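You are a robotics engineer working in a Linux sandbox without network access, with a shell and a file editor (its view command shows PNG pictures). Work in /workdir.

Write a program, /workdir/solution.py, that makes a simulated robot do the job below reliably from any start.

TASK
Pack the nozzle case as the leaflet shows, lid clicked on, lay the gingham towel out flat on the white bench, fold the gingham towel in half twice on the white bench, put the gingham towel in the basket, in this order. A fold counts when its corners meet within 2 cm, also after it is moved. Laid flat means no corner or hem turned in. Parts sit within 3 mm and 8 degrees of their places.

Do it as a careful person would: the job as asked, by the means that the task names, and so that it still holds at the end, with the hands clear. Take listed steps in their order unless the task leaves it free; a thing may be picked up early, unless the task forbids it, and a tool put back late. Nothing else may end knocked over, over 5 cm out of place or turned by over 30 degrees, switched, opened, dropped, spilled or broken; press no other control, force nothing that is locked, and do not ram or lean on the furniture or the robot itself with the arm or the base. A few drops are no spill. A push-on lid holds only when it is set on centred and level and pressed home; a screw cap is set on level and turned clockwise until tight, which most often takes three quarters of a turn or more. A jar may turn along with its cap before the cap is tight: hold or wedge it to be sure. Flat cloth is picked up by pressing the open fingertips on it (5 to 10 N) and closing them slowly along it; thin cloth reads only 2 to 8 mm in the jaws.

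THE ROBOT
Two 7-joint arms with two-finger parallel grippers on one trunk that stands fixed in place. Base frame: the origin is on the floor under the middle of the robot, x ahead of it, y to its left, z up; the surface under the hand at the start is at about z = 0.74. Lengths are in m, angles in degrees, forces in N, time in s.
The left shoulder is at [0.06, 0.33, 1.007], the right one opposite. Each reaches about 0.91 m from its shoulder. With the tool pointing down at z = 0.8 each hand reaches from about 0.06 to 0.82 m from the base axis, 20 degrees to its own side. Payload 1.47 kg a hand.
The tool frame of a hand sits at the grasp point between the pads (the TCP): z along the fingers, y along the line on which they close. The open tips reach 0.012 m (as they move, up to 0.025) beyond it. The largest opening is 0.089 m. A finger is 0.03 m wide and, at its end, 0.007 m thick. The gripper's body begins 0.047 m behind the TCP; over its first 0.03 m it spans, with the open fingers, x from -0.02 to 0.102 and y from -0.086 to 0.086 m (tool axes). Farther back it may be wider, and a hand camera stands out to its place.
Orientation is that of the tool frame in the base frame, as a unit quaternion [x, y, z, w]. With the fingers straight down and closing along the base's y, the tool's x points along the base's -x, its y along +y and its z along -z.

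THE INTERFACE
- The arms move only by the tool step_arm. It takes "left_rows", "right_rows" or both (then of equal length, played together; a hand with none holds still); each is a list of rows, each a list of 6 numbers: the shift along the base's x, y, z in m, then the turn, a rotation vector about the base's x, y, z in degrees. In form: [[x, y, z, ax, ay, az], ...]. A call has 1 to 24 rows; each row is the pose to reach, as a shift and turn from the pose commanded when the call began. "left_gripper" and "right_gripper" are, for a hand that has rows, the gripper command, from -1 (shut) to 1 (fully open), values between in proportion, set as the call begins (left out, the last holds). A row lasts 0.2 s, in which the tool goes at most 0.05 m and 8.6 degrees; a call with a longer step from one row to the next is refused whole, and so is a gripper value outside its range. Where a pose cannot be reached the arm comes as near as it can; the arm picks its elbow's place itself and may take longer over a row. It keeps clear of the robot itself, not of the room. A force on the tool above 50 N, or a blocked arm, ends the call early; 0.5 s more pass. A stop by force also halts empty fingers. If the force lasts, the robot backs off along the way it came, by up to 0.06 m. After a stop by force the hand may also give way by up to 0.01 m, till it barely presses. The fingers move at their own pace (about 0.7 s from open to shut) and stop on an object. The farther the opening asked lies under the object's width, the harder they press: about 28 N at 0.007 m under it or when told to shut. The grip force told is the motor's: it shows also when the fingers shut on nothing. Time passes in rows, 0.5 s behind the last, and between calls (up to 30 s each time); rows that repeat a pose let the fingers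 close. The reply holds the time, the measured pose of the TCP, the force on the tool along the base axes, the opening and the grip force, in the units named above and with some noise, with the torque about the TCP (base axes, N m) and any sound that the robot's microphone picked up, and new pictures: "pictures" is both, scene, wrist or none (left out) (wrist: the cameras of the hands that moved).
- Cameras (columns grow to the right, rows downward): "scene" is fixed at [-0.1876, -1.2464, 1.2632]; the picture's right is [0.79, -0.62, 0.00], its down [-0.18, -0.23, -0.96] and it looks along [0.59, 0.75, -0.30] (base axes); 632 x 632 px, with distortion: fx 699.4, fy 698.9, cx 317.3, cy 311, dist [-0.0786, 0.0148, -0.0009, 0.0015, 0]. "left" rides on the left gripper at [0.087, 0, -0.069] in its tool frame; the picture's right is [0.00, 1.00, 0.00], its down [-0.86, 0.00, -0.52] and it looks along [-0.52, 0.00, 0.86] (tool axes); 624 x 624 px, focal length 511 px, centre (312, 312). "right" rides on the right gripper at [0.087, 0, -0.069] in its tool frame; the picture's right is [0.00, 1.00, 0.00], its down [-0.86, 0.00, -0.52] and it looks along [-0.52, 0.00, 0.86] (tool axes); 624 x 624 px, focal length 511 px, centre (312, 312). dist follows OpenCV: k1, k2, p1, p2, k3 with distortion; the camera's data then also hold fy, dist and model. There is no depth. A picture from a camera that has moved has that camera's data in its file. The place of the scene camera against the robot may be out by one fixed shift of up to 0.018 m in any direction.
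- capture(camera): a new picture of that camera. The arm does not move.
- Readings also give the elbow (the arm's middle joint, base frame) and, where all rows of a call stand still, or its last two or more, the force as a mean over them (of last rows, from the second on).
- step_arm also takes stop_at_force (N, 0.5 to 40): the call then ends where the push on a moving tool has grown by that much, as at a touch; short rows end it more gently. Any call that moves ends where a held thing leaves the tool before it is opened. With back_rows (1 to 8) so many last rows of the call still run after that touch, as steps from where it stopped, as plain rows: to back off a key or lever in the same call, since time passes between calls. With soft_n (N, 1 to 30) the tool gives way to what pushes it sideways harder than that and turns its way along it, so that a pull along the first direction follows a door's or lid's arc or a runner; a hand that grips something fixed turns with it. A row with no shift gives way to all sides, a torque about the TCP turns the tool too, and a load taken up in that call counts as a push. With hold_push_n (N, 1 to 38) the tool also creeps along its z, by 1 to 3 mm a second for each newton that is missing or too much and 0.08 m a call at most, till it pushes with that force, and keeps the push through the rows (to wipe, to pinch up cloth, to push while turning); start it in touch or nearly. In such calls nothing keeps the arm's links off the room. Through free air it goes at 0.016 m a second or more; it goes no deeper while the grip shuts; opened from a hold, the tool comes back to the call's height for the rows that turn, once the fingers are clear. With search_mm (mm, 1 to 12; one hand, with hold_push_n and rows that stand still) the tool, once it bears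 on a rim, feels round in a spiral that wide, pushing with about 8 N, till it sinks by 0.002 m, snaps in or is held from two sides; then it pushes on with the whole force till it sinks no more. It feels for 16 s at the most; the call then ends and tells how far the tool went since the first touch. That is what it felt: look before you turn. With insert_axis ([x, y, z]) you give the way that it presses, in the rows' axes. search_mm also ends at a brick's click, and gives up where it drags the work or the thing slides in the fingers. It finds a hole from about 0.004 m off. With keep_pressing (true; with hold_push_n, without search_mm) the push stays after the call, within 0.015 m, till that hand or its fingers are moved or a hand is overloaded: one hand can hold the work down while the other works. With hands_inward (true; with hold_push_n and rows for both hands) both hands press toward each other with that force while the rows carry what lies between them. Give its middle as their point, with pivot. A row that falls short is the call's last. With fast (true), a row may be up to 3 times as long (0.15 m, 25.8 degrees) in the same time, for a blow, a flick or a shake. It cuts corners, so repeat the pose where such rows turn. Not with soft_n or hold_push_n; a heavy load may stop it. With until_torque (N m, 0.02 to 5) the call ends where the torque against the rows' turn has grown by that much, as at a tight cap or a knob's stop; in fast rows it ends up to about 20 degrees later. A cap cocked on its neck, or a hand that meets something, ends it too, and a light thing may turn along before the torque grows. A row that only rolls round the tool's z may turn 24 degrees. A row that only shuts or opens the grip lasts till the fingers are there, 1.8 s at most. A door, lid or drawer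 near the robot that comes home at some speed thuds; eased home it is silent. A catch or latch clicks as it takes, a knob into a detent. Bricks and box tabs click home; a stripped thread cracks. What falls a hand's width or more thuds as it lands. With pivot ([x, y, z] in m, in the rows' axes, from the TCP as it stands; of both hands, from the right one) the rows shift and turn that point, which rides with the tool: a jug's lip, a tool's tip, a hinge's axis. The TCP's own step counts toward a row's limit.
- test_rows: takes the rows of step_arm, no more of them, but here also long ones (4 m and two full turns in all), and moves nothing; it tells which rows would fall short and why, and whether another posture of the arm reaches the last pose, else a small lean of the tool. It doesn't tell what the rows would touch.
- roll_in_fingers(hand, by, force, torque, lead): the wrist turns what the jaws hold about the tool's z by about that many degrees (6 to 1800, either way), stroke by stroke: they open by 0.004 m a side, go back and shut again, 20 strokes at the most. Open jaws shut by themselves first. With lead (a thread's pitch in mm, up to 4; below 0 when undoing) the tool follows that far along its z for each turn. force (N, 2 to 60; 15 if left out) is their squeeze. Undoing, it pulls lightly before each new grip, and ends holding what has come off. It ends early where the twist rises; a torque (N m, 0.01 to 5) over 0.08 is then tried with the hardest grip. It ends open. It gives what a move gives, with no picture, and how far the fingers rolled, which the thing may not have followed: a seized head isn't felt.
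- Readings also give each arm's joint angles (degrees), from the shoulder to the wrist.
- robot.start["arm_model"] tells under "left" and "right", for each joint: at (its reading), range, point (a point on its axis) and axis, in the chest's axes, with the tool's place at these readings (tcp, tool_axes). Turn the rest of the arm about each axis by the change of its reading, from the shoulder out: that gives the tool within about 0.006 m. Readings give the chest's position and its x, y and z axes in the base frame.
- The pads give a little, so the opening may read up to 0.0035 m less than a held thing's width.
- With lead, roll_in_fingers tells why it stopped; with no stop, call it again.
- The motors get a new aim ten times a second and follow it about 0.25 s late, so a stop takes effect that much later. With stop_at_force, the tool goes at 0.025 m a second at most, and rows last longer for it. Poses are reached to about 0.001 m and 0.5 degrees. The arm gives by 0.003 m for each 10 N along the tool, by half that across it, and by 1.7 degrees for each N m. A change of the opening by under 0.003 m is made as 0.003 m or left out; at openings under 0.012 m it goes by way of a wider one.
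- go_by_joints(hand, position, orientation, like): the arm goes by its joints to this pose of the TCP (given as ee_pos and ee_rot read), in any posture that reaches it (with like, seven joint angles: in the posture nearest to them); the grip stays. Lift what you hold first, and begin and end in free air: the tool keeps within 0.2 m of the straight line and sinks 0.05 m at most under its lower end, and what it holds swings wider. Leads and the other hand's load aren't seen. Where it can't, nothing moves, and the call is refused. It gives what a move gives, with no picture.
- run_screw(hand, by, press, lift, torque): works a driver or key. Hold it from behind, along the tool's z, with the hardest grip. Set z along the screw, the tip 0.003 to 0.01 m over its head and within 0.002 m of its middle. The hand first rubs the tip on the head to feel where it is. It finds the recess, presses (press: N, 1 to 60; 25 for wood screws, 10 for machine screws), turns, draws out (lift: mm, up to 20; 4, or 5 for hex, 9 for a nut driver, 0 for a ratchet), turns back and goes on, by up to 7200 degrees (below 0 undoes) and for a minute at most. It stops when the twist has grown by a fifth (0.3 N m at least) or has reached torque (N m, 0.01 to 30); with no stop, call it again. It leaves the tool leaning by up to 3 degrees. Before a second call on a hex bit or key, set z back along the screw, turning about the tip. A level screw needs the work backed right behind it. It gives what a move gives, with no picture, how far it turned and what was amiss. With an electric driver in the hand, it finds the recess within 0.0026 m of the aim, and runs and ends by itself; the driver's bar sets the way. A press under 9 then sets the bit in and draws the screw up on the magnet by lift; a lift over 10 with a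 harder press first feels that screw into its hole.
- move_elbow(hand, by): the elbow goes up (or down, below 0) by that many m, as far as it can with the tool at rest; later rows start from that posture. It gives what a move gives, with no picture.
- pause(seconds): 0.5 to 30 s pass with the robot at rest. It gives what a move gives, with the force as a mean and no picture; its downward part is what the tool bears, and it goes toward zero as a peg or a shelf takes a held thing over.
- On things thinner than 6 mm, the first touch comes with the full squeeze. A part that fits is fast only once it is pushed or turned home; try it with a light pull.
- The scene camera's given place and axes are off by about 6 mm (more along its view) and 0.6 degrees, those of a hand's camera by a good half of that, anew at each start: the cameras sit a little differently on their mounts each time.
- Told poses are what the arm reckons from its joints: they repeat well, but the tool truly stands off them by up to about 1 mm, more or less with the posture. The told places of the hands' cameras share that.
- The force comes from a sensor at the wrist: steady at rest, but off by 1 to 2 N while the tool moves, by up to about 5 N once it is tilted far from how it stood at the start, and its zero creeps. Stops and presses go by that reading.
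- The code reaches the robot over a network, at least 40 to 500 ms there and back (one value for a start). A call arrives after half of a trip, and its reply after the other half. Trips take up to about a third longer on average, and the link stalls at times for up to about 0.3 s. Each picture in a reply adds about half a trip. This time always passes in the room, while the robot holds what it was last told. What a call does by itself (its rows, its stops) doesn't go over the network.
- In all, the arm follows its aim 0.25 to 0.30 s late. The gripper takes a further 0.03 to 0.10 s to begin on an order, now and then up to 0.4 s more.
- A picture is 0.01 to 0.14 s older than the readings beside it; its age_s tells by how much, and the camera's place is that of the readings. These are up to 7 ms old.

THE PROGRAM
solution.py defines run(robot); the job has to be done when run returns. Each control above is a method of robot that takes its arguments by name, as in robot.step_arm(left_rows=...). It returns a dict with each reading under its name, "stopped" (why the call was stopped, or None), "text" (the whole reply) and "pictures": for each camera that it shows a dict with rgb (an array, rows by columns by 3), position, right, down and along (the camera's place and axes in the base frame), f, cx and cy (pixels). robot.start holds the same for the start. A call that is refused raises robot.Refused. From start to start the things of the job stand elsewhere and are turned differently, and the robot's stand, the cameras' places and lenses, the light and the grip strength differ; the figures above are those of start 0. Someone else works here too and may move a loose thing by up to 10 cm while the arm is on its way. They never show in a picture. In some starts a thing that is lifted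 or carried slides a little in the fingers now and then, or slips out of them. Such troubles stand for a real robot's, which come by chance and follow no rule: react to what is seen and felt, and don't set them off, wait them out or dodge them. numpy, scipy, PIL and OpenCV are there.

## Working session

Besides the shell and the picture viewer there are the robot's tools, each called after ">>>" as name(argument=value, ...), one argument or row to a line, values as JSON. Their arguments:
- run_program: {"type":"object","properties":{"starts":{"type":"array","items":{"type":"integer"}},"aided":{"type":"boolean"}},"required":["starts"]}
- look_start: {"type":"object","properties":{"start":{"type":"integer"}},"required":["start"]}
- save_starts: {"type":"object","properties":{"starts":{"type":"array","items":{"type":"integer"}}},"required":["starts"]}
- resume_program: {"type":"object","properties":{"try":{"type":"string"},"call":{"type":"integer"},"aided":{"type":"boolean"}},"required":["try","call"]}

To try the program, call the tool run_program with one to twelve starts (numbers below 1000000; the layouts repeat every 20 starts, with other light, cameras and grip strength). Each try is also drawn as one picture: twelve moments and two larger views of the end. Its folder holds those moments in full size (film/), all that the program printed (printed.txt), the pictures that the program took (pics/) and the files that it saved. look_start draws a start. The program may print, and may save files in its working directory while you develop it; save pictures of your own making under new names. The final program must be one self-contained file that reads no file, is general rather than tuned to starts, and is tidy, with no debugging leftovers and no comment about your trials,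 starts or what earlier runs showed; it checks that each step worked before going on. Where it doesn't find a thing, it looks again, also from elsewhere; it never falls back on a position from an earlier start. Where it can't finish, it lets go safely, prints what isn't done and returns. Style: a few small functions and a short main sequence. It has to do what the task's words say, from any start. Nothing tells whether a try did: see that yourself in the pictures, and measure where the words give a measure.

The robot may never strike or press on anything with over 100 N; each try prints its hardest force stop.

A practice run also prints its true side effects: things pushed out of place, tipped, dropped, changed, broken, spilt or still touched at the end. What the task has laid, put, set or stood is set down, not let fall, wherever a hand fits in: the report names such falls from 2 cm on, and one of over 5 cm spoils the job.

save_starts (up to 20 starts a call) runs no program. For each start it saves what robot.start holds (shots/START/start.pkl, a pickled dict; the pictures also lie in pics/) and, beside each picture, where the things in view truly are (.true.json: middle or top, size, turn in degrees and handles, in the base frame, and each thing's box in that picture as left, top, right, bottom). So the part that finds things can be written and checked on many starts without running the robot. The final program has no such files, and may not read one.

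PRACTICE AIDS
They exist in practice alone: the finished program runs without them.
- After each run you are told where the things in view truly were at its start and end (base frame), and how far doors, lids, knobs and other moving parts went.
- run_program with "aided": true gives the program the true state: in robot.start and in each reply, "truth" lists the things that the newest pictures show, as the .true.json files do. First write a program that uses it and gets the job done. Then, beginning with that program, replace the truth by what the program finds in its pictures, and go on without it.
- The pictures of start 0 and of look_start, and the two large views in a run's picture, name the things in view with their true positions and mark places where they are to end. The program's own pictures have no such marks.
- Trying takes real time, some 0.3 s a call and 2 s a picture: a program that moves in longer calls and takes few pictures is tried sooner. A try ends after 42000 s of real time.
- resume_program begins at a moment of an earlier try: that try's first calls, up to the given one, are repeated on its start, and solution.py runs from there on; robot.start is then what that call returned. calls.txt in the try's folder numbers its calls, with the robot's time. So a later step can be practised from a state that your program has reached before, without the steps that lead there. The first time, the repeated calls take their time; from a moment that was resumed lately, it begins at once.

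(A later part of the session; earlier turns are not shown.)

```bash
cd /workdir && cat src/e_towel.py src/z_main.py
```

```text
# ---------------------------------------------------------------- handling cloth (a grip: each hand's fingertip pose)

FINGER, CLOTH = 0.0245, BENCH + 0.005
HEAP = 0.6  # a towel that covers less than this share of its area counts as a heap
SHY = 0.01  # the flat towel lies this far off the middle, away from the basket
GIVE = 0.0015  # a pressing hand gives this far towards the other side
HANDLE = 0.5  # the folded towel is carried by this share of its crease, from the near end
OUTER = {"left": 1, "right": -1}
NEAR, FAR = 1, -1
AHEAD, ASIDE = np.eye(2)
TIP = {"left": (-0.001, -0.013), "right": (0.003, 0.008)}


def by_tips(hand, p, lift=0.0):
    """The pose of the TCP that puts the fingertips at a pose, or that much short of it."""
    tips = p[:3] - rotation(p).apply([0, 0, lift])
    q = leaned(hand, np.r_[tips - rotation(p).apply([0, 0, FINGER]), p[3:]])
    return np.r_[tips - rotation(q).apply([0, 0, FINGER]), q[3:]]


def leaning(grip, lean, way):
    """The grip with the wrists leaned ahead of the fingertips along a way."""
    return {hand: np.r_[p[:4], lean * unit(heading(-way) - p[3])] for hand, p in grip.items()}


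def reach(arms, grip, lifts, **options):
    return arms.move({hand: [by_tips(hand, p, lift) for lift in lifts] for hand, p in grip.items()}, **options)


def middle_of(grip):
    return np.mean(list(grip.values()), 0)[:2]


def carry(arms, grip, stops, **options):
    """Moves the hands as one through stops: x, y and z of their middle, and its turn. Returns the new grip."""
    middle = np.mean(list(grip.values()), 0)[:3]
    way = np.array([np.r_[middle, 0], *stops])
    way = np.vstack([np.linspace(a, b, int(abs(b[3] - a[3]) / 14) + 2)[1:] for a, b in zip(way, way[1:])])
    turns = Rotation.from_euler("z", way[:, 3:], degrees=True)
    paths = {hand: np.c_[way[:, :3] + turns.apply(p[:3] - middle), way[:, 3] + p[3], np.tile(p[4:], (len(way), 1))]
             for hand, p in grip.items()}
    arms.move({hand: [by_tips(hand, p) for p in path] for hand, path in paths.items()}, **options)
    return {hand: path[-1] for hand, path in paths.items()}


def overview(arms, bench):
    """The left hand's view of the whole free space, with the right hand out of its way."""
    arms.move({"left": overhead("left", (bench.front + 0.11, bench.middle), 1.3),
               "right": pose((max(bench.front + 0.12, 0.4), bench.middle - 0.46), 0.92)}, width=WIDE)
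    arms.raise_elbow()
    for hand in BOTH:
        arms.unwind(hand)
    return arms.look("left")


def survey(arms, bench):
    """A view of the towel and its shape; the left hand then comes down well ahead of its shoulder."""
    view = overview(arms, bench)
    shape = towel_shape(view)
    if shape is None:
        shape, view = look_around(arms, (bench.front + 0.2, bench.middle), 0.5, towel_shape, "towel", "left")
    arms.move({"left": pose((max(bench.front + 0.2, 0.44), bench.middle + 0.15), 0.95)})
    return view, shape


def find_bench(arms):
    """Measures the free space; from then on the left elbow stays this side of the basket's far rim."""
    bench = Bench(0.3, 0.05, 0.25)
    for _ in range(4):
        guess, bench = bench, free_bench(overview(arms, bench))
        if bench is None:
            bench = look_around(arms, np.add(guess[:2], [0.2, 0]), 0.5, free_bench, "towel", "left")[0]
        if np.abs(np.subtract(guess, bench)[:2]).max() < 0.03:
            break
    arms.elbow_limit = bench.middle + bench.half + BASKET[0] - 0.06
    return bench


def hover(arms, grip, width, shift_of):
    """Brings the open hands over their spots and corrects these by a close look."""
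    reach(arms, grip, [0.08], width=width)
    arms.hold(grip, pictures="wrist")
    for hand, p in grip.items():
        shift = shift_of(hand, arms.view(hand))
        if shift is None:
            raise Setback("the towel is not where it was seen")
        p[:2] += shift


def touch_down(arms, grip, **options):
    """Lowers the fingertips gently; tells whether they got down without meeting anything."""
    reach(arms, grip, [0.047], **options)
    reach(arms, grip, [0], step=0.005, stop_at_force=4)
    return max(arms.at(hand)[2] - p[2] for hand, p in grip.items()) < FINGER + 0.012


def knead(arms, grip, widths, push=6, rows=1):
    """Keeps the fingertips pressed on the cloth while they go slowly through a series of openings."""
    arms.hold(grip, rows=3, hold_push_n=push)
    for width in widths:
        arms.hold(grip, rows=rows + (width == 0), hold_push_n=push, width=width)


def pinch(arms, grip, widths, push=6):
    """Draws the cloth up between the open fingertips."""
    if not touch_down(arms, grip):
        raise Setback("something is in the way")
    knead(arms, grip, widths, push)


def release(arms, grip, width=0.028):
    """Opens the fingers, draws them back off the cloth and raises the hands upright."""
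    arms.hold(grip, width=width)
    back = {hand: by_tips(hand, p, 0.025) for hand, p in grip.items()}
    arms.move({hand: [p, pose(p, p[2] + 0.06, p[3])] for hand, p in back.items()})


def lift_clear(arms):
    arms.hold(BOTH, width=0.04)
    arms.move({hand: pose(p, max(p[2], 0.87), p[3]) for hand, p in zip(BOTH, map(arms.at, BOTH))})


def put_down(arms, bench):
    """Draws whatever cloth still hangs from the hands down onto the bench and lets go of it."""
    grip = {hand: pose(p, p[2], p[3]) for hand, p in zip(BOTH, map(arms.at, BOTH))
            if 0.0005 < arms.opening(hand) < 0.015 and p[2] > BENCH + 0.06}
    if len(grip) == 1:
        (hand,), (other,) = grip, set(BOTH) - set(grip)
        arms.move({other: pose((max(bench.front + 0.12, 0.4), bench.middle + 0.42 * OUTER[other]), 1.0)}, width=0.04)
        way = [(0.24, 0.0, 1.3), (0.24, -0.17, 1.26), (0.12, 0.16, 0.85), (0.1, 0.19, 0.78)]
        arms.move({hand: [pose((bench.front + x, bench.middle + y * OUTER[hand]), z) for x, y, z in way]}, step=0.04)
    elif grip:
        apart = np.abs(grip["left"] - grip["right"])
        way, length = (-AHEAD, 0.285) if apart[1] > apart[0] else (ASIDE, 0.2)
        lay(arms, grip, length, [bench.front + 0.18, bench.middle] + 0.42 * length * way, way)
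    lift_clear(arms)


def stretch(arms, grip):
    """Moves the hands apart till the edge between them is just taut."""
    def pull():
        arms.hold(BOTH, rows=3)
        return (arms.last["right_contact_force"][1] - arms.last["left_contact_force"][1]) / 2

    def spaced(gap):
        return {hand: np.r_[p[0], middle_of(grip)[1] + OUTER[hand] * gap / 2, p[2:]] for hand, p in grip.items()}
    slack = pull()
    reach(arms, spaced(0.48), [0], step=0.01, stop_at_force=3)
    gap = arms.at("left")[1] - arms.at("right")[1]
    while pull() - slack > 1.2 and gap > 0.2:
        gap -= 0.008
        reach(arms, spaced(gap), [0])
    return spaced(gap)


def lay(arms, grip, length, end, way, drag=0.02, height=0.007, run_up=0.05):
    """Lands the foot of the hanging cloth and draws it out flat along a way, the hands ending at end."""
    grip = carry(arms, grip, [(*end - (length + drag + run_up) * way, BENCH + length + 0.03, 0)], step=0.04, rest=2)
    stops = [(length + drag - 0.02, length - 0.015), (0.04, height + 0.018), (0, height)]
    return carry(arms, grip, [(*end - back * way, BENCH + up, 0) for back, up in stops], step=0.04)


# ---------------------------------------------------------------- spreading and folding the towel

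def hem(shape, side):
    """The near or far hem: its corner for each hand, and its turn."""
    left, right = shape.corners[[0, 1] if side == NEAR else [3, 2]]
    return {"left": left, "right": right}, heading(left - right) - 90


def inside(bench, shape, side, across, along):
    """A grip that closes across the hem, inside both of its corners and clear of what stands beside them."""
    corners, turn = hem(shape, side)
    grip = {}
    for hand, corner in corners.items():
        inset = max(along, OUTER[hand] * (corner[1] - bench.middle) - bench.half + 0.018)
        spot = corner + side * across * unit(turn) - OUTER[hand] * inset * unit(turn + 90)
        grip[hand] = pose(spot, CLOTH, 180 - 90 * OUTER[hand] + turn)
    if grip["left"][1] - grip["right"][1] < 0.23:
        raise Setback("the towel leaves no room for both hands")
    return grip


def flaw(shape, side):
    """How much is turned in along the near or far hem."""
    first = 0 if side == NEAR else 2
    return max(shape.blunt[first:first + 2].max(), (TOWEL[0] - shape.sides[first]) / 3)


def is_flat(shape, tolerance):
    full_size = shape.sides[[1, 3]].min() > TOWEL[1] - tolerance and shape.area > 0.97
    return full_size and max(flaw(shape, NEAR), flaw(shape, FAR)) < tolerance


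def spread(arms, bench, shape, side, flip):
    """Hangs the towel from the corners of a hem and lays it down, turned over or not; returns where that hem ends."""
    corners, turn = hem(shape, side)
    heaped = shape.area < HEAP
    if heaped:
        grip, turn = {hand: pose(corner + TIP[hand], CLOTH) for hand, corner in corners.items()}, 0
        if grip["left"][1] - grip["right"][1] < 0.19:
            raise Setback("the towel leaves no room for both hands")
    else:
        grip = inside(bench, shape, side, 0.01, 0.01)
    hover(arms, grip, 0.04, lambda hand, view: corner_shift(view, corners[hand], turn + OUTER[hand] * (90 + 45 * side)))
    pinch(arms, grip, (0.028, 0.016, 0))
    if min(map(arms.opening, BOTH)) < 0.001:
        raise Setback("missed a corner")
    gap = np.linalg.norm(grip["left"][:2] - grip["right"][:2]) - 0.02
    high = {hand: pose((bench.front + 0.22, bench.middle + OUTER[hand] * gap / 2), 1.075, p[3] - turn, -15 * heaped)
            for hand, p in grip.items()}
    arms.move({hand: [by_tips(hand, grip[hand], 0.05), by_tips(hand, high[hand])] for hand in BOTH})
    grip = stretch(arms, high)
    if min(map(arms.opening, BOTH)) < 0.0008:
        raise Setback("a corner slipped out")
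    bunched = (grip["left"][1] - grip["right"][1] < 0.41) * np.sign(arms.opening("right") - arms.opening("left"))
    way = side if flip else -side
    end = (bench.front + (0.325 if way > 0 else 0.055), bench.middle - SHY + 0.033 * bunched)
    release(arms, lay(arms, grip, 0.285, np.array(end), way * AHEAD))
    return -way


def centre(arms, bench, shape):
    """Slides the towel back if it is too close to the basket or to what stands behind it; returns its shape."""
    far, left = shape.corners.max(0)
    off = np.array([bench.front + 0.345 - far, bench.middle - SHY - shape.corners[:, 1].mean()])
    if off[0] > -0.012 and left < bench.middle + bench.half - 0.006:
        return shape
    if not touch_down(arms, inside(bench, shape, NEAR, 0.05, shape.sides[0] / 2 - 0.14), width=0):
        raise Setback("something is in the way")
    arms.hold(BOTH, rows=3, hold_push_n=5)
    arms.move({hand: arms.at(hand) + np.r_[off, 0, 0, 0, 0] for hand in BOTH}, step=0.012, hold_push_n=5)
    arms.rise(BOTH, 0.08)
    return survey(arms, bench)[1]


def iron(arms, bench, shape, side):
    """Strokes the corners of a hem outwards, just over the cloth, and presses them flat."""
    ends = inside(bench, shape, side, 0.0, 0.009 - np.clip(TOWEL[0] - 0.01 - shape.sides[1 - side], 0, 0.03))
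    if touch_down(arms, inside(bench, shape, side, 0.06, 0.05), width=0):
        reach(arms, ends, [-0.001], step=0.015)
        arms.hold(BOTH, rows=4, hold_push_n=8)
    arms.rise(BOTH, 0.075)


def knead_corner(arms, shape, index, inset, widths, z=BENCH + 0.002):
    """Works a corner between two fingertips on its diagonal, the outer one on its very tip."""
    hand, side = ("left", "right", "right", "left")[index], NEAR if index < 2 else FAR
    corner, outward = shape.corners[index], hem(shape, side)[1] + OUTER[hand] * (90 + 45 * side)
    spot = corner - inset * unit(outward) + 0.004 * OUTER[hand] * side * unit(outward + 90)
    grip = {hand: pose(spot, CLOTH, wrap(outward + 90, 180, 180))}
    hover(arms, grip, widths[0], lambda _, view: corner_shift(view, corner, outward, z))
    if touch_down(arms, grip):
        knead(arms, grip, widths[1:], rows=3)
    reach(arms, grip, [0.08])


def smooth(arms, bench, sides):
    """Pulls pleats out of the corners of these hems and irons them; returns the towel's shape."""
    shape = survey(arms, bench)[1]
    if shape.area < 0.75:
        return shape
    pleated = [index for side in sides for index in (1 - side, 2 - side) if shape.blunt[index] > 0.012]
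    for index in pleated:
        knead_corner(arms, shape, index, 0.034, (0.044, 0.059, 0.074, WIDE))
        shape = survey(arms, bench)[1]
    for side in sides:
        iron(arms, bench, shape, side)
    return survey(arms, bench)[1]


def flatten(arms, bench):
    """Spreads and smooths the towel till it lies flat; a hem that stays tucked under is turned to the top."""
    shape, held, flip = survey(arms, bench)[1], FAR, True
    for tolerance in np.linspace(0.013, 0.023, 7):
        try:
            heaped, tucked = shape.area < HEAP, flaw(shape, -held) > max(0.02, flaw(shape, held))
            flip = heaped or not flip and (tucked or tolerance > 0.019)
            side = NEAR if heaped else held if flip else -held
            held = spread(arms, bench, centre(arms, bench, shape) if side == FAR else shape, side, flip)
            shape = smooth(arms, bench, [-held] if flip else [held, -held])
            if not flip and shape.blunt.max() > 0.012:
                shape = smooth(arms, bench, [NEAR if shape.blunt.argmax() < 2 else FAR])
            if not flip and is_flat(shape, tolerance):
                # Spreading leaves the far left corner curled up; arching it the other way takes that out.
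                shape = centre(arms, bench, shape)
                return knead_corner(arms, shape, 3, 0.024, (0.044, 0.034, 0.024, 0.044), BENCH + 0.012)
        except Setback:
            put_down(arms, bench)
            shape = survey(arms, bench)[1]
    raise Setback("the towel does not lie flat")


def beside(grip):
    """The grip with each hand upright and well out to its own side."""
    return {hand: pose(p[:2] + 0.11 * OUTER[hand] * ASIDE, p[2], p[3]) for hand, p in grip.items()}


def over_middle(arms, view, shape, yaws, insets):
    """Brings a far and a near hand (in the order of yaws) over the towel's middle line; returns grip and turn."""
    near, far = middle_line(shape)
    turn = heading(far - near)
    spots = far - insets[0] * unit(turn), near + insets[1] * unit(turn)
    grip = {hand: pose(spot, CLOTH, yaw + turn) for (hand, yaw), spot in zip(yaws.items(), spots)}
    reach(arms, beside(grip), [0.13], width=0.043)
    hover(arms, grip, 0.043, lambda hand, close: weave_shift(close, view, grip[hand][:2]))
    return {hand: p + [0, OUTER[hand] * GIVE, 0, 0, 0, 0] for hand, p in grip.items()}, turn


def check_hold(arms, grip, least):
    """Lifts the pinched cloth a little; if a hand holds less than its least thickness, both smooth it down again."""
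    reach(arms, grip, [0.02], step=0.02)
    if any(arms.opening(hand) < thickness for hand, thickness in zip(BOTH, least)):
        reach(arms, grip, [0], step=0.01)
        knead(arms, grip, np.arange(0.014, 0.07, 0.012), 8)
        reach(arms, grip, [0.07])
        reach(arms, beside(grip), [0.12])
        raise Setback("missed a layer of the towel")


def fold_once(arms, bench, view, shape):
    """Lifts the towel across its middle so that it hangs double, turns it a quarter and lays it down, crease near."""
    too_far = strain("right", pose(shape.corners[2:].mean(0) - 0.02 * AHEAD, CLOTH + FINGER)) > 0
    side, length = 1 if too_far else -1, TOWEL[0] / 2 - 0.02
    yaws = {hand: 180 - 90 * (OUTER[hand] + side) for hand in BOTH[::side]}
    grip, turn = over_middle(arms, view, shape, yaws, (0.024, 0.024))
    pinch(arms, grip, (0.031, 0.018, 0), 8)
    check_hold(arms, grip, (0.001, 0.001))
    room, top = bench.half - TOWEL[1] / 2 - 0.02, BENCH + length + 0.035
    end = np.clip([0.36, 0.04], [bench.front + 0.07, bench.middle - room], [bench.front + 0.1, bench.middle - 0.015])
    stops = [(*middle_of(grip), top, 20 * side - turn), (bench.front + 0.22, end[1], top, 90 * side - turn)]
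    grip = carry(arms, grip, stops, step=0.035)
    release(arms, lay(arms, leaning(grip, 55, -end), length, end, -AHEAD, height=0.015, run_up=0.03), 0.02)


P = dict(th=35, e=0.032, deep=0.002, ci=0.011, cs=30, cw=0, cp=25, cl=30, inY=0.012, cd=0.025)


def take_corners(arms, corner, turn, depth):
    """Scoops up both layers of a raised edge just short of its far corner; returns where that corner is."""
    spot = corner - P["e"] * unit(turn) - depth * unit(turn + 90)
    grip = leaning({"left": pose(spot, BENCH, 180 + turn)}, 30, unit(turn + 90))
    hover(arms, grip, 0.05, lambda _, view: corner_shift(view, corner, turn + 25, BENCH + 0.005))
    for width in (0.05, 0.03, 0.015, 0):
        grip["left"][2] = BENCH + max(width / 4 + 0.0055, 0.008)
        if width == 0.05:
            touch_down(arms, grip)
        else:
            reach(arms, grip, [0], width=width, rest=1)
    return corner + grip["left"][:2] - spot


def pinch_near_end(arms, shape, along, across, yaw):
    """The right hand pinches the near end of the towel's left side, with the left hand out of its way."""
    near, far = shape.corners[[0, 3]]
    turn = heading(far - near)
    grip = {"right": pose(near + along * unit(turn) + across * unit(turn - 90), CLOTH, yaw + turn)}
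    arms.move({"left": pose(far + 0.08 * ASIDE, 0.95), "right": pose(near - 0.12 * ASIDE, 0.92, yaw + turn)})
    hover(arms, grip, 0.04, lambda _, view: corner_shift(view, near, turn + 135, BENCH + 0.008))
    pinch(arms, grip, (0.028, 0.016, 0))
    return grip


def raise_side(arms, shape, grip, slope, swing):
    """Raises the pinched end of the left side and swings it to the right, both about the far end."""
    near, far = shape.corners[[0, 3]]
    turn, (back, up) = heading(far - near), (shape.sides[3] - 0.014) * unit(slope)
    raised = pose(far - back * unit(turn + swing), BENCH + up - 0.005, grip["right"][3] + swing)
    reach(arms, leaning({"right": raised}, 20, unit(turn - 110)), [0], step=0.03)
    return raised


def give_up(arms, grip, why):
    """The right hand lays the pinched end back where it took it, and both hands withdraw."""
    arms.move({"left": pose(arms.at("left")[:2] + 0.04 * ASIDE, 0.95)}, width=0.05)
    reach(arms, grip, [0.01], step=0.025)
    release(arms, grip)
    raise Setback(why)


def take_side(arms, shape):
    """Takes the left side of the once folded towel at both ends; returns where its far corner is."""
    far, turn = shape.corners[3], heading(shape.corners[3] - shape.corners[0])
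    grip, corner = pinch_near_end(arms, shape, 0.008, 0.013, 360), far + 0.014 * unit(turn + 140)
    if arms.opening("right") > 0.003:
        raise_side(arms, shape, grip, P["th"], 20)
        with suppress(Setback):
            for depth in (P["deep"], P["deep"] + 0.004):
                corner = take_corners(arms, corner, turn + 20, depth)
                if arms.opening("left") > 0.002:
                    return corner
                arms.hold(LEFT, width=0.04)
    give_up(arms, grip, "missed a layer of the towel")


def along_side(near, far, inward, up, leans, pitch):
    """The grip on both ends of a side, so far to its left and so high, the wrists leaned to the right and back."""
    turn = heading(far - near)
    ends = far - 0.026 * unit(turn), near + 0.015 * unit(turn)
    return {hand: np.r_[end + inward * unit(turn + 90), BENCH + up, turn + yaw, way * pitch, way * lean]
            for hand, end, yaw, way, lean in zip(BOTH, ends, (180, 360), (-1, 1), leans)}


def fold_again(arms, bench, view, shape):
    """Turns the left half of the folded towel over like a page and sets its corners on the right ones."""
    far = np.array([max(take_side(arms, shape)[0], 0.52), min(bench.middle, 0.02)])
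    near, turn = far + shape.corners[0] - shape.corners[3], heading(shape.corners[3] - shape.corners[0])
    for stop in [(0.22, 0.13, (-15, 25), 0), (0.12, 0.105, (0, 20), 10), (0.065, 0.07, (5, 15), 10)]:
        reach(arms, along_side(near, far, *stop), [0], step=0.025)
    arms.hold(BOTH, pictures="wrist")
    near, far = near - 0.015 * (AHEAD - ASIDE), far - 0.015 * AHEAD
    near_shift = corner_shift(arms.view("right"), near, turn - 135, BENCH + 0.008, 0.06)
    far_shift = corner_shift(arms.view("left"), far, turn - 45, BENCH + 0.004, 0.06)
    if near_shift is None or far_shift is None:
        raise Setback("the towel is not where it was seen")
    far = far + far_shift
    near = far + shape.sides[3] * unit(heading(near + near_shift - far))
    for inward, up in ((0.03, 0.04), (P["inY"], 0.017)):
        reach(arms, along_side(near, far, inward, up, (45, 30), 20), [0], step=0.015)
    release(arms, along_side(near, far, P["inY"], 0.021, (45, 30), 20), 0.018)
    reach(arms, beside(along_side(near, far, 0, 0.13, (0, 0), 0)), [0])


def folds_in(shape):
    """How often the towel is folded, going by its sides; None if it is neither flat nor neatly folded."""
    for folds, size in enumerate([TOWEL, TOWEL[::-1] / [1, 2], TOWEL[::-1] / 2]):
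        if np.abs(shape.sides - np.tile(size, 2)).max() < 0.03:
            return folds


def fold_twice(arms, bench):
    for _ in range(7):
        view, shape = survey(arms, bench)
        folds = folds_in(shape)
        if folds == 2:
            return
        if folds is None:
            flatten(arms, bench)
            continue
        try:
            (fold_once, fold_again)[folds](arms, bench, view, shape)
        except Setback:
            put_down(arms, bench)
    raise Setback("the folds do not come out right")


def take_crease(arms, shape):
    """The right hand raises the closed corner, so that the left one can take the crease by its faces, and lets go."""
    far, turn, slope, swing = shape.corners[3], heading(shape.corners[3] - shape.corners[0]), P["cs"], P["cw"]
    corner = pinch_near_end(arms, shape, 0.008, 0.008, 405)
    mark(arms, "tip", "right")
    if arms.opening("right") < 0.002:
        give_up(arms, corner, "missed the corner")
    raised = raise_side(arms, shape, corner, slope, swing)
    edge = HANDLE * np.r_[far, BENCH] + (1 - HANDLE) * raised[:3]
    grip = {"left": np.r_[edge, 180 + turn + swing, P["cp"], P["cl"]]}
    reach(arms, grip, [0.08], width=0.06)
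    mark(arms, "over")
    reach(arms, grip, [0.02])
    reach(arms, grip, [-P["cd"]], step=0.008, stop_at_force=4)
    mark(arms, "down")
    for width in (0.04, 0.02, 0):
        arms.hold(LEFT, width=width)
    mark(arms, "crease")
    if arms.opening("left") < 0.003:
        give_up(arms, corner, "missed the crease")
    span = np.linalg.norm(raised[:3] - edge) - 0.005
    grip = {"left": pose(edge, BENCH + 0.03, 180 + turn + swing)}
    level = leaning({"right": pose(edge[:2] - span * unit(turn + swing - 8), BENCH + 0.04, raised[3])}, 20, unit(turn - 170))
    reach(arms, {**leaning(grip, 25, ASIDE), **level}, [0], step=0.02)
    arms.hold(RIGHT, width=0.028)
    back = by_tips("right", level["right"], 0.03)
    arms.move({"right": [back, back + [0, -0.08, 0.02, 0, 0, 0], pose(back[:2] + [0.03, -0.2], 0.88, 270)]})
    mark(arms, "handed")
    return grip


def mark(arms, tag, hand="left"):
    pass


def to_basket(arms, grip, basket):
    """Draws the folded towel by its crease low over the basket's rim and lays it on the bottom."""
    way, turn = unit(basket[2] + 90), basket[2] + 180 - grip["left"][3]
    middle = basket[:2] + (HANDLE - 0.5) * TOWEL[0] / 2 * unit(basket[2])
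    stops = [(*middle_of(grip), BENCH + 0.02, 0), (*middle - 0.23 * way, BENCH + 0.03, turn)]
    grip = carry(arms, leaning(grip, 0, way), stops, step=0.025)
    stops = [(-0.15, 0.1), (-0.04, 0.1), (0.028, 0.035), (0.038, 0.015)]
    release(arms, carry(arms, grip, [(*middle + along * way, BENCH + up, 0) for along, up in stops], step=0.02))


def stow(arms, bench):
    """Brings the folded towel into the basket and looks whether it lies within the rim."""
    for _ in range(4):
        arms.hold(LEFT, width=WIDE)
        basket, view = look_around(arms, (bench.front + 0.17, bench.middle + 0.39), 0.52, find_basket, "basket", "left")
        if lies_in(towel_shape(view, BENCH + 0.012), basket):
            return
        shape = survey(arms, bench)[1]
        if folds_in(shape) != 2:
            raise Setback("the towel does not lie folded on the bench or in the basket")
        try:
            to_basket(arms, take_crease(arms, shape), basket)
        except Setback:
            lift_clear(arms)
    raise Setback("the towel does not come along")


# ---------------------------------------------------------------- the job

def attempt(step, recover, arms, *args, tries=3):
    """Runs a step; after a setback the hands let go safely and the step begins anew with a look."""
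    for left in reversed(range(tries)):
        try:
            return step(arms, *args)
        except (Setback, arms.robot.Refused):
            recover(arms)
            if not left:
                raise


def run(robot):
    arms = Arms(robot)
    to_do = ["pack the nozzles", "click the lid on", "lay the towel flat", "fold it twice", "put it in the basket"]
    try:
        case = attempt(pack_nozzles, stand_down, arms)
        to_do.pop(0)
        attempt(close_lid, stand_down, arms, case)
        to_do.pop(0)
        bench = attempt(find_bench, lift_clear, arms)
        for step in (flatten, fold_twice, stow):
            attempt(step, lift_clear, arms, bench, tries=2)
            to_do.pop(0)
        print("The case is packed and shut, and the towel lies folded in the basket.")
    except (Setback, robot.Refused) as trouble:
        print(f"Stopped: {trouble}. Not done: {', '.join(to_do)}.")
```

```bash
cd /workdir && cat src/d_see.py && cat flipdev.py m_p4.py
```

```text
# ---------------------------------------------------------------- seeing the bench, the towel and the basket

TOWEL = np.array([0.473, 0.312])
BASKET, RIM = np.array([0.231, 0.306]), 0.785
Bench = namedtuple("Bench", "front middle half")


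def disc(mm):
    return cv2.getStructuringElement(cv2.MORPH_ELLIPSE, (2 * mm + 1, 2 * mm + 1))


class Plan:
    """A view redrawn from straight above, one pixel a millimetre, with x down the rows."""

    def __init__(self, view, centre=None, half=(300, 330), z=BENCH + 0.002):
        self.origin = (view.position[:2] + [0.04, 0] if centre is None else centre) - np.array(half) / 1000
        points = at_height(self.origin + np.mgrid[:2 * half[0] + 1, :2 * half[1] + 1].transpose(1, 2, 0) / 1000, z)
        white = np.median(view.rgb[view.grey > np.percentile(view.grey, 85)], 0)
        pixels = np.float32(view.project(points))
        rgb = cv2.remap(view.rgb / white, pixels, None, cv2.INTER_LINEAR, borderValue=(0.7,) * 3)
        red, green, blue = np.log(cv2.GaussianBlur(rgb, (0, 0), 1) + 0.06).transpose(2, 0, 1)
        self.grey, self.brown = (red + green + blue) / 3, green - blue
        self.pink = np.minimum(red - green, (red + 2 * blue) / 3 - green + 0.03)

    def towel(self):
        red = cv2.dilate(cv2.erode(np.uint8(self.pink > 0.26), disc(1)), disc(22))
        return cv2.morphologyEx(red * (self.pink > 0.075), cv2.MORPH_CLOSE, disc(14))

    def outline(self, mask):
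        """The outline of the largest patch of a mask, in the base frame; None if there is none to speak of."""
        outlines = cv2.findContours(np.uint8(mask), cv2.RETR_EXTERNAL, cv2.CHAIN_APPROX_NONE)[0]
        outlines = [outline for outline in outlines if cv2.contourArea(outline) > 0.01 * mask.size]
        return self.origin + max(outlines, key=cv2.contourArea)[:, 0, ::-1] / 1000 if outlines else None


def free_bench(view):
    """The bench's front edge, and the middle and half the width of the free space around the towel, or None."""
    plan = Plan(view)
    towel = plan.towel()
    if plan.outline(towel) is None:
        return None
    middle = int(np.nonzero(towel)[1].mean())
    profile = np.median(np.exp(plan.grey[:, max(middle - 120, 0):middle + 120]), 1)
    front = np.argmax(profile[6:350] - profile[:344]) + 3
    grey = cv2.GaussianBlur(plan.grey, (0, 0), 1)
    edges = (np.abs(2 * grey - np.roll(grey, 4, 1) - np.roll(grey, -4, 1)) > 0.12) > cv2.dilate(towel, disc(25))
    taken = np.r_[0, np.flatnonzero(edges[front + 40:front + 340].sum(0) > 8), len(grey.T)]
    right, left = plan.origin[1] + np.array([taken[taken <= middle].max(), taken[taken > middle].min()]) / 1000
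    return Bench(plan.origin[0] + front / 1000, (left + right) / 2, (left - right) / 2)


def find_basket(view):
    """The middle of the basket and the heading of its length; None unless all of it is seen."""
    plan = Plan(view, z=RIM)
    outline = plan.outline(cv2.morphologyEx(np.uint8(plan.brown > 0.2), cv2.MORPH_OPEN, disc(2)))
    if outline is not None:
        centre, size, angle = cv2.minAreaRect(np.float32(outline))
        if np.all(np.abs(np.sort(size) - BASKET) < 0.015):
            return np.r_[centre, wrap(angle + 90 * (size[0] < size[1]), period=180)]


Shape = namedtuple("Shape", "outline corners sides blunt area")


def towel_shape(view, z=BENCH + 0.002):
    """The towel's corners (near left, near right, far right, far left), the sides after them and how blunt they are."""
    plan = Plan(view, z=z)
    outline = plan.outline(plan.towel())
    if outline is None:
        return None
    outwards = wrap(cv2.minAreaRect(np.float32(outline))[2], period=90) + np.array([135, 225, 315, 45])
    corners = outline[np.argmax(outline @ unit(outwards).T, 0)]
    blunt = []
    for corner, outward in zip(corners, outwards):
        around = outline[np.linalg.norm(outline - corner, axis=1) < 0.06] - corner
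        blunt.append((around @ unit(outward + np.array([-45, 45])).T).max(0).sum() / np.sqrt(2))
    sides = np.linalg.norm(np.roll(corners, -1, 0) - corners, axis=1)
    return Shape(outline, corners, sides, np.array(blunt), cv2.contourArea(np.float32(outline)) / TOWEL.prod())


def lies_in(shape, basket):
    if shape is None or shape.area < 0.2:
        return False
    return np.all(np.abs((shape.outline - basket[:2]) @ unit(basket[2] + np.array([90, 0])).T) < BASKET / 2 + 0.004)


def middle_line(shape):
    """The near and far ends of the line half way between the towel's left and right sides."""
    near, far = shape.corners[:2].mean(0), shape.corners[2:].mean(0)
    axes, length = unit(heading(far - near) + np.array([0, 90])), np.linalg.norm(far - near)
    local = (shape.outline - near) @ axes.T
    local = local[np.abs(local[:, 0] / length - 0.5) < 0.4]
    line = np.mean([np.polyfit(*local[local[:, 1] * side > 0].T, 1) for side in (-1, 1)], 0)
    return [near + np.array([along, np.polyval(line, along)]) @ axes for along in (0, length)]


def corner_shift(close, corner, outward, z=BENCH + 0.002, within=0.025):
    """How far a corner of the towel lies off its expected place in a close view; None if it is not there."""
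    plan = Plan(close, corner, (int(1000 * within) + 35,) * 2, z)
    outline = plan.outline(plan.towel())
    if outline is not None:
        astray = np.maximum(np.linalg.norm(outline - corner, axis=1) - within - 0.005, 0)
        out = (outline - corner) @ unit(outward) - astray / 2
        shift = outline[out > out.max() - 0.0015].mean(0) - corner
        return shift if np.linalg.norm(shift) < within else None


def edge_shift(close, spot, outward):
    """How far the edge of the folded towel lies beyond a spot in a close view; None if it is not there."""
    plan = Plan(close, spot, (40, 60), BENCH + 0.007)
    outline = plan.outline(plan.towel())
    if outline is not None:
        out, along = ((outline - spot) @ unit(outward + np.array([0, 90])).T).T
        shift = out[np.abs(along) < 0.015].max(initial=-1)
        return shift * unit(outward) if abs(shift) < 0.025 else None


def weave_shift(close, far, spot):
    """How far the checks at a spot of a far view lie off it in a close view; None unless the two agree."""
    fit = cv2.matchTemplate(Plan(close, spot, (41, 41)).pink, Plan(far, spot, (30, 30)).pink, cv2.TM_CCOEFF_NORMED)
    return (np.array(np.unravel_index(fit.argmax(), fit.shape)) - 11) / 1000 if fit.max() > 0.55 else None


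def truth(arms,tag):
    r=arms.robot.capture(camera='scene'); name,q=save(arms,'scene',r['pictures']['scene'],tag); q['truth']=r.get('truth'); pickle.dump(q,open(name+'.pkl','wb'))
    T=[t for t in r.get('truth') or [] if t['name']=='gingham towel']
    return (np.array(T[0]['own_corners'])*1000,T[0]['top_z']*1000-740) if T else (np.zeros((4,3)),0)
OUT=[print]
def tell(arms,tag):
    C,top=truth(arms,tag); R=(C-C.mean(0)).round().astype(int)
    OUT[0](tag,'%.0f/%.0f'%tuple(max(np.linalg.norm((a-b)[:k]) for a in C for b in C) for k in (2,3)),'y',*R[:,1],'x',*R[:,0],'z',*(C[:,2]-740).round().astype(int),'t%.0f'%top,'o',*['%.1f'%(arms.opening(h)*1000) for h in BOTH])
WN=[0]
def snap(arms,tag,hand='left'):
    WN[0]+=1; p=arms.robot.capture(camera=hand)['pictures'][hand]; q=dict(p); cv2.imwrite('w%02d_%s.png'%(WN[0],tag),q.pop('rgb')[...,::-1]); q['tcp']=arms.at(hand); q['mount']=arms.mount[hand]; pickle.dump(q,open('w%02d_%s.pk'%(WN[0],tag),'wb'))
ARMS=[None]; INFLIP=[0]
_cs=corner_shift
def corner_shift(close,corner,outward,*z):
    r=_cs(close,corner,outward,*z)
    if INFLIP[0]:
        C,_=truth(ARMS[0],'x'); seen=(corner+(0 if r is None else r))*1000; near=C[np.argsort(np.linalg.norm(C[:,:2]-seen,axis=1))[:2],:2]
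        WN[0]+=1; cv2.imwrite('w%02d_see.png'%WN[0],close.rgb[...,::-1].astype("uint8")); pickle.dump((close.__dict__|{'rgb':close.rgb.astype('uint8'),'grey':None},corner,outward,z),open('w%02d_see.pk'%WN[0],'wb'))
        SEEN.append('(%s|%s)'%('None' if r is None else '%.0f,%.0f'%tuple(r*1000),'%.0f,%.0f'%tuple(seen-near.mean(0)) if np.linalg.norm(seen-near.mean(0))<60 else ''))
    return r
SEEN=[]
_ts=take_side
def take_side(arms,shape):
    r=_ts(arms,shape); snap(arms,'shut'); C,_=truth(arms,'shut'); C=C[np.argsort(np.linalg.norm(C[:,:2]-r*1000,axis=1))[:2]]
    OUT[0]('shut',*['%.0f,%.0f,%.0f'%tuple(c-np.r_[r*1000,740]) for c in C[np.argsort(-C[:,2])]],'o',*['%.1f'%(arms.opening(h)*1000) for h in BOTH]); return r
_fa=fold_again
def fold_again(arms,bench,view,shape):
    ARMS[0]=arms; INFLIP[0]=1; SEEN.clear(); tell(arms,'once')
    _hold=arms.hold
    def hold(hands,*a,**k):
        if k.get('width')==.018: OUT[0]('lean',*['%.0f/%.0f'%tuple(arms.at(h)[4:]) for h in BOTH]); snap(arms,'placed'); snap(arms,'placedX','right')
        return _hold(hands,*a,**k)
    arms.hold=hold
    try: _fa(arms,bench,view,shape)
    finally: INFLIP[0]=0; del arms.hold; OUT[0]('seen',*SEEN)
    tell(arms,'laid')
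FILM=[0]
_carry0=carry
def carry(arms,grip,stops,**o):
    if not FILM[0]: return _carry0(arms,grip,stops,**o)
    snap(arms,'c')
    for s in stops:
        mid=np.mean(list(grip.values()),0)[:3]
        if len(stops)==4 and s is not stops[-1]: grip=_carry0(arms,grip,[(*(mid+s[:3])/2,0)],**o); truth(arms,'carry'); snap(arms,'c')
        grip=_carry0(arms,grip,[s],**o); truth(arms,'carry')
    return grip
def mark(arms,tag,hand='left'): tell(arms,tag) if tag not in ('down',) else truth(arms,tag); snap(arms,tag,hand)
_rel=release
def release(arms,grip,*a):
    if arms.at('left')[1]>.3 and len(grip)==1: OUT[0]('end o %.1f'%(arms.opening('left')*1000)); snap(arms,'end')
    _rel(arms,grip,*a)
exec(open('/workdir/m_cl.py').read())
exec(open('/workdir/flipdev.py').read())
OUT[0]=lambda *a: log('TELL',*a)
def mark(arms,tag,hand='left'):
    if tag in ('tip','crease','handed'): tell(arms,tag); snap(arms,tag,hand)
_stow=stow
def stow(arms,bench):
    _stow(arms,bench); tell(arms,'basket')
LIMIT=540
```

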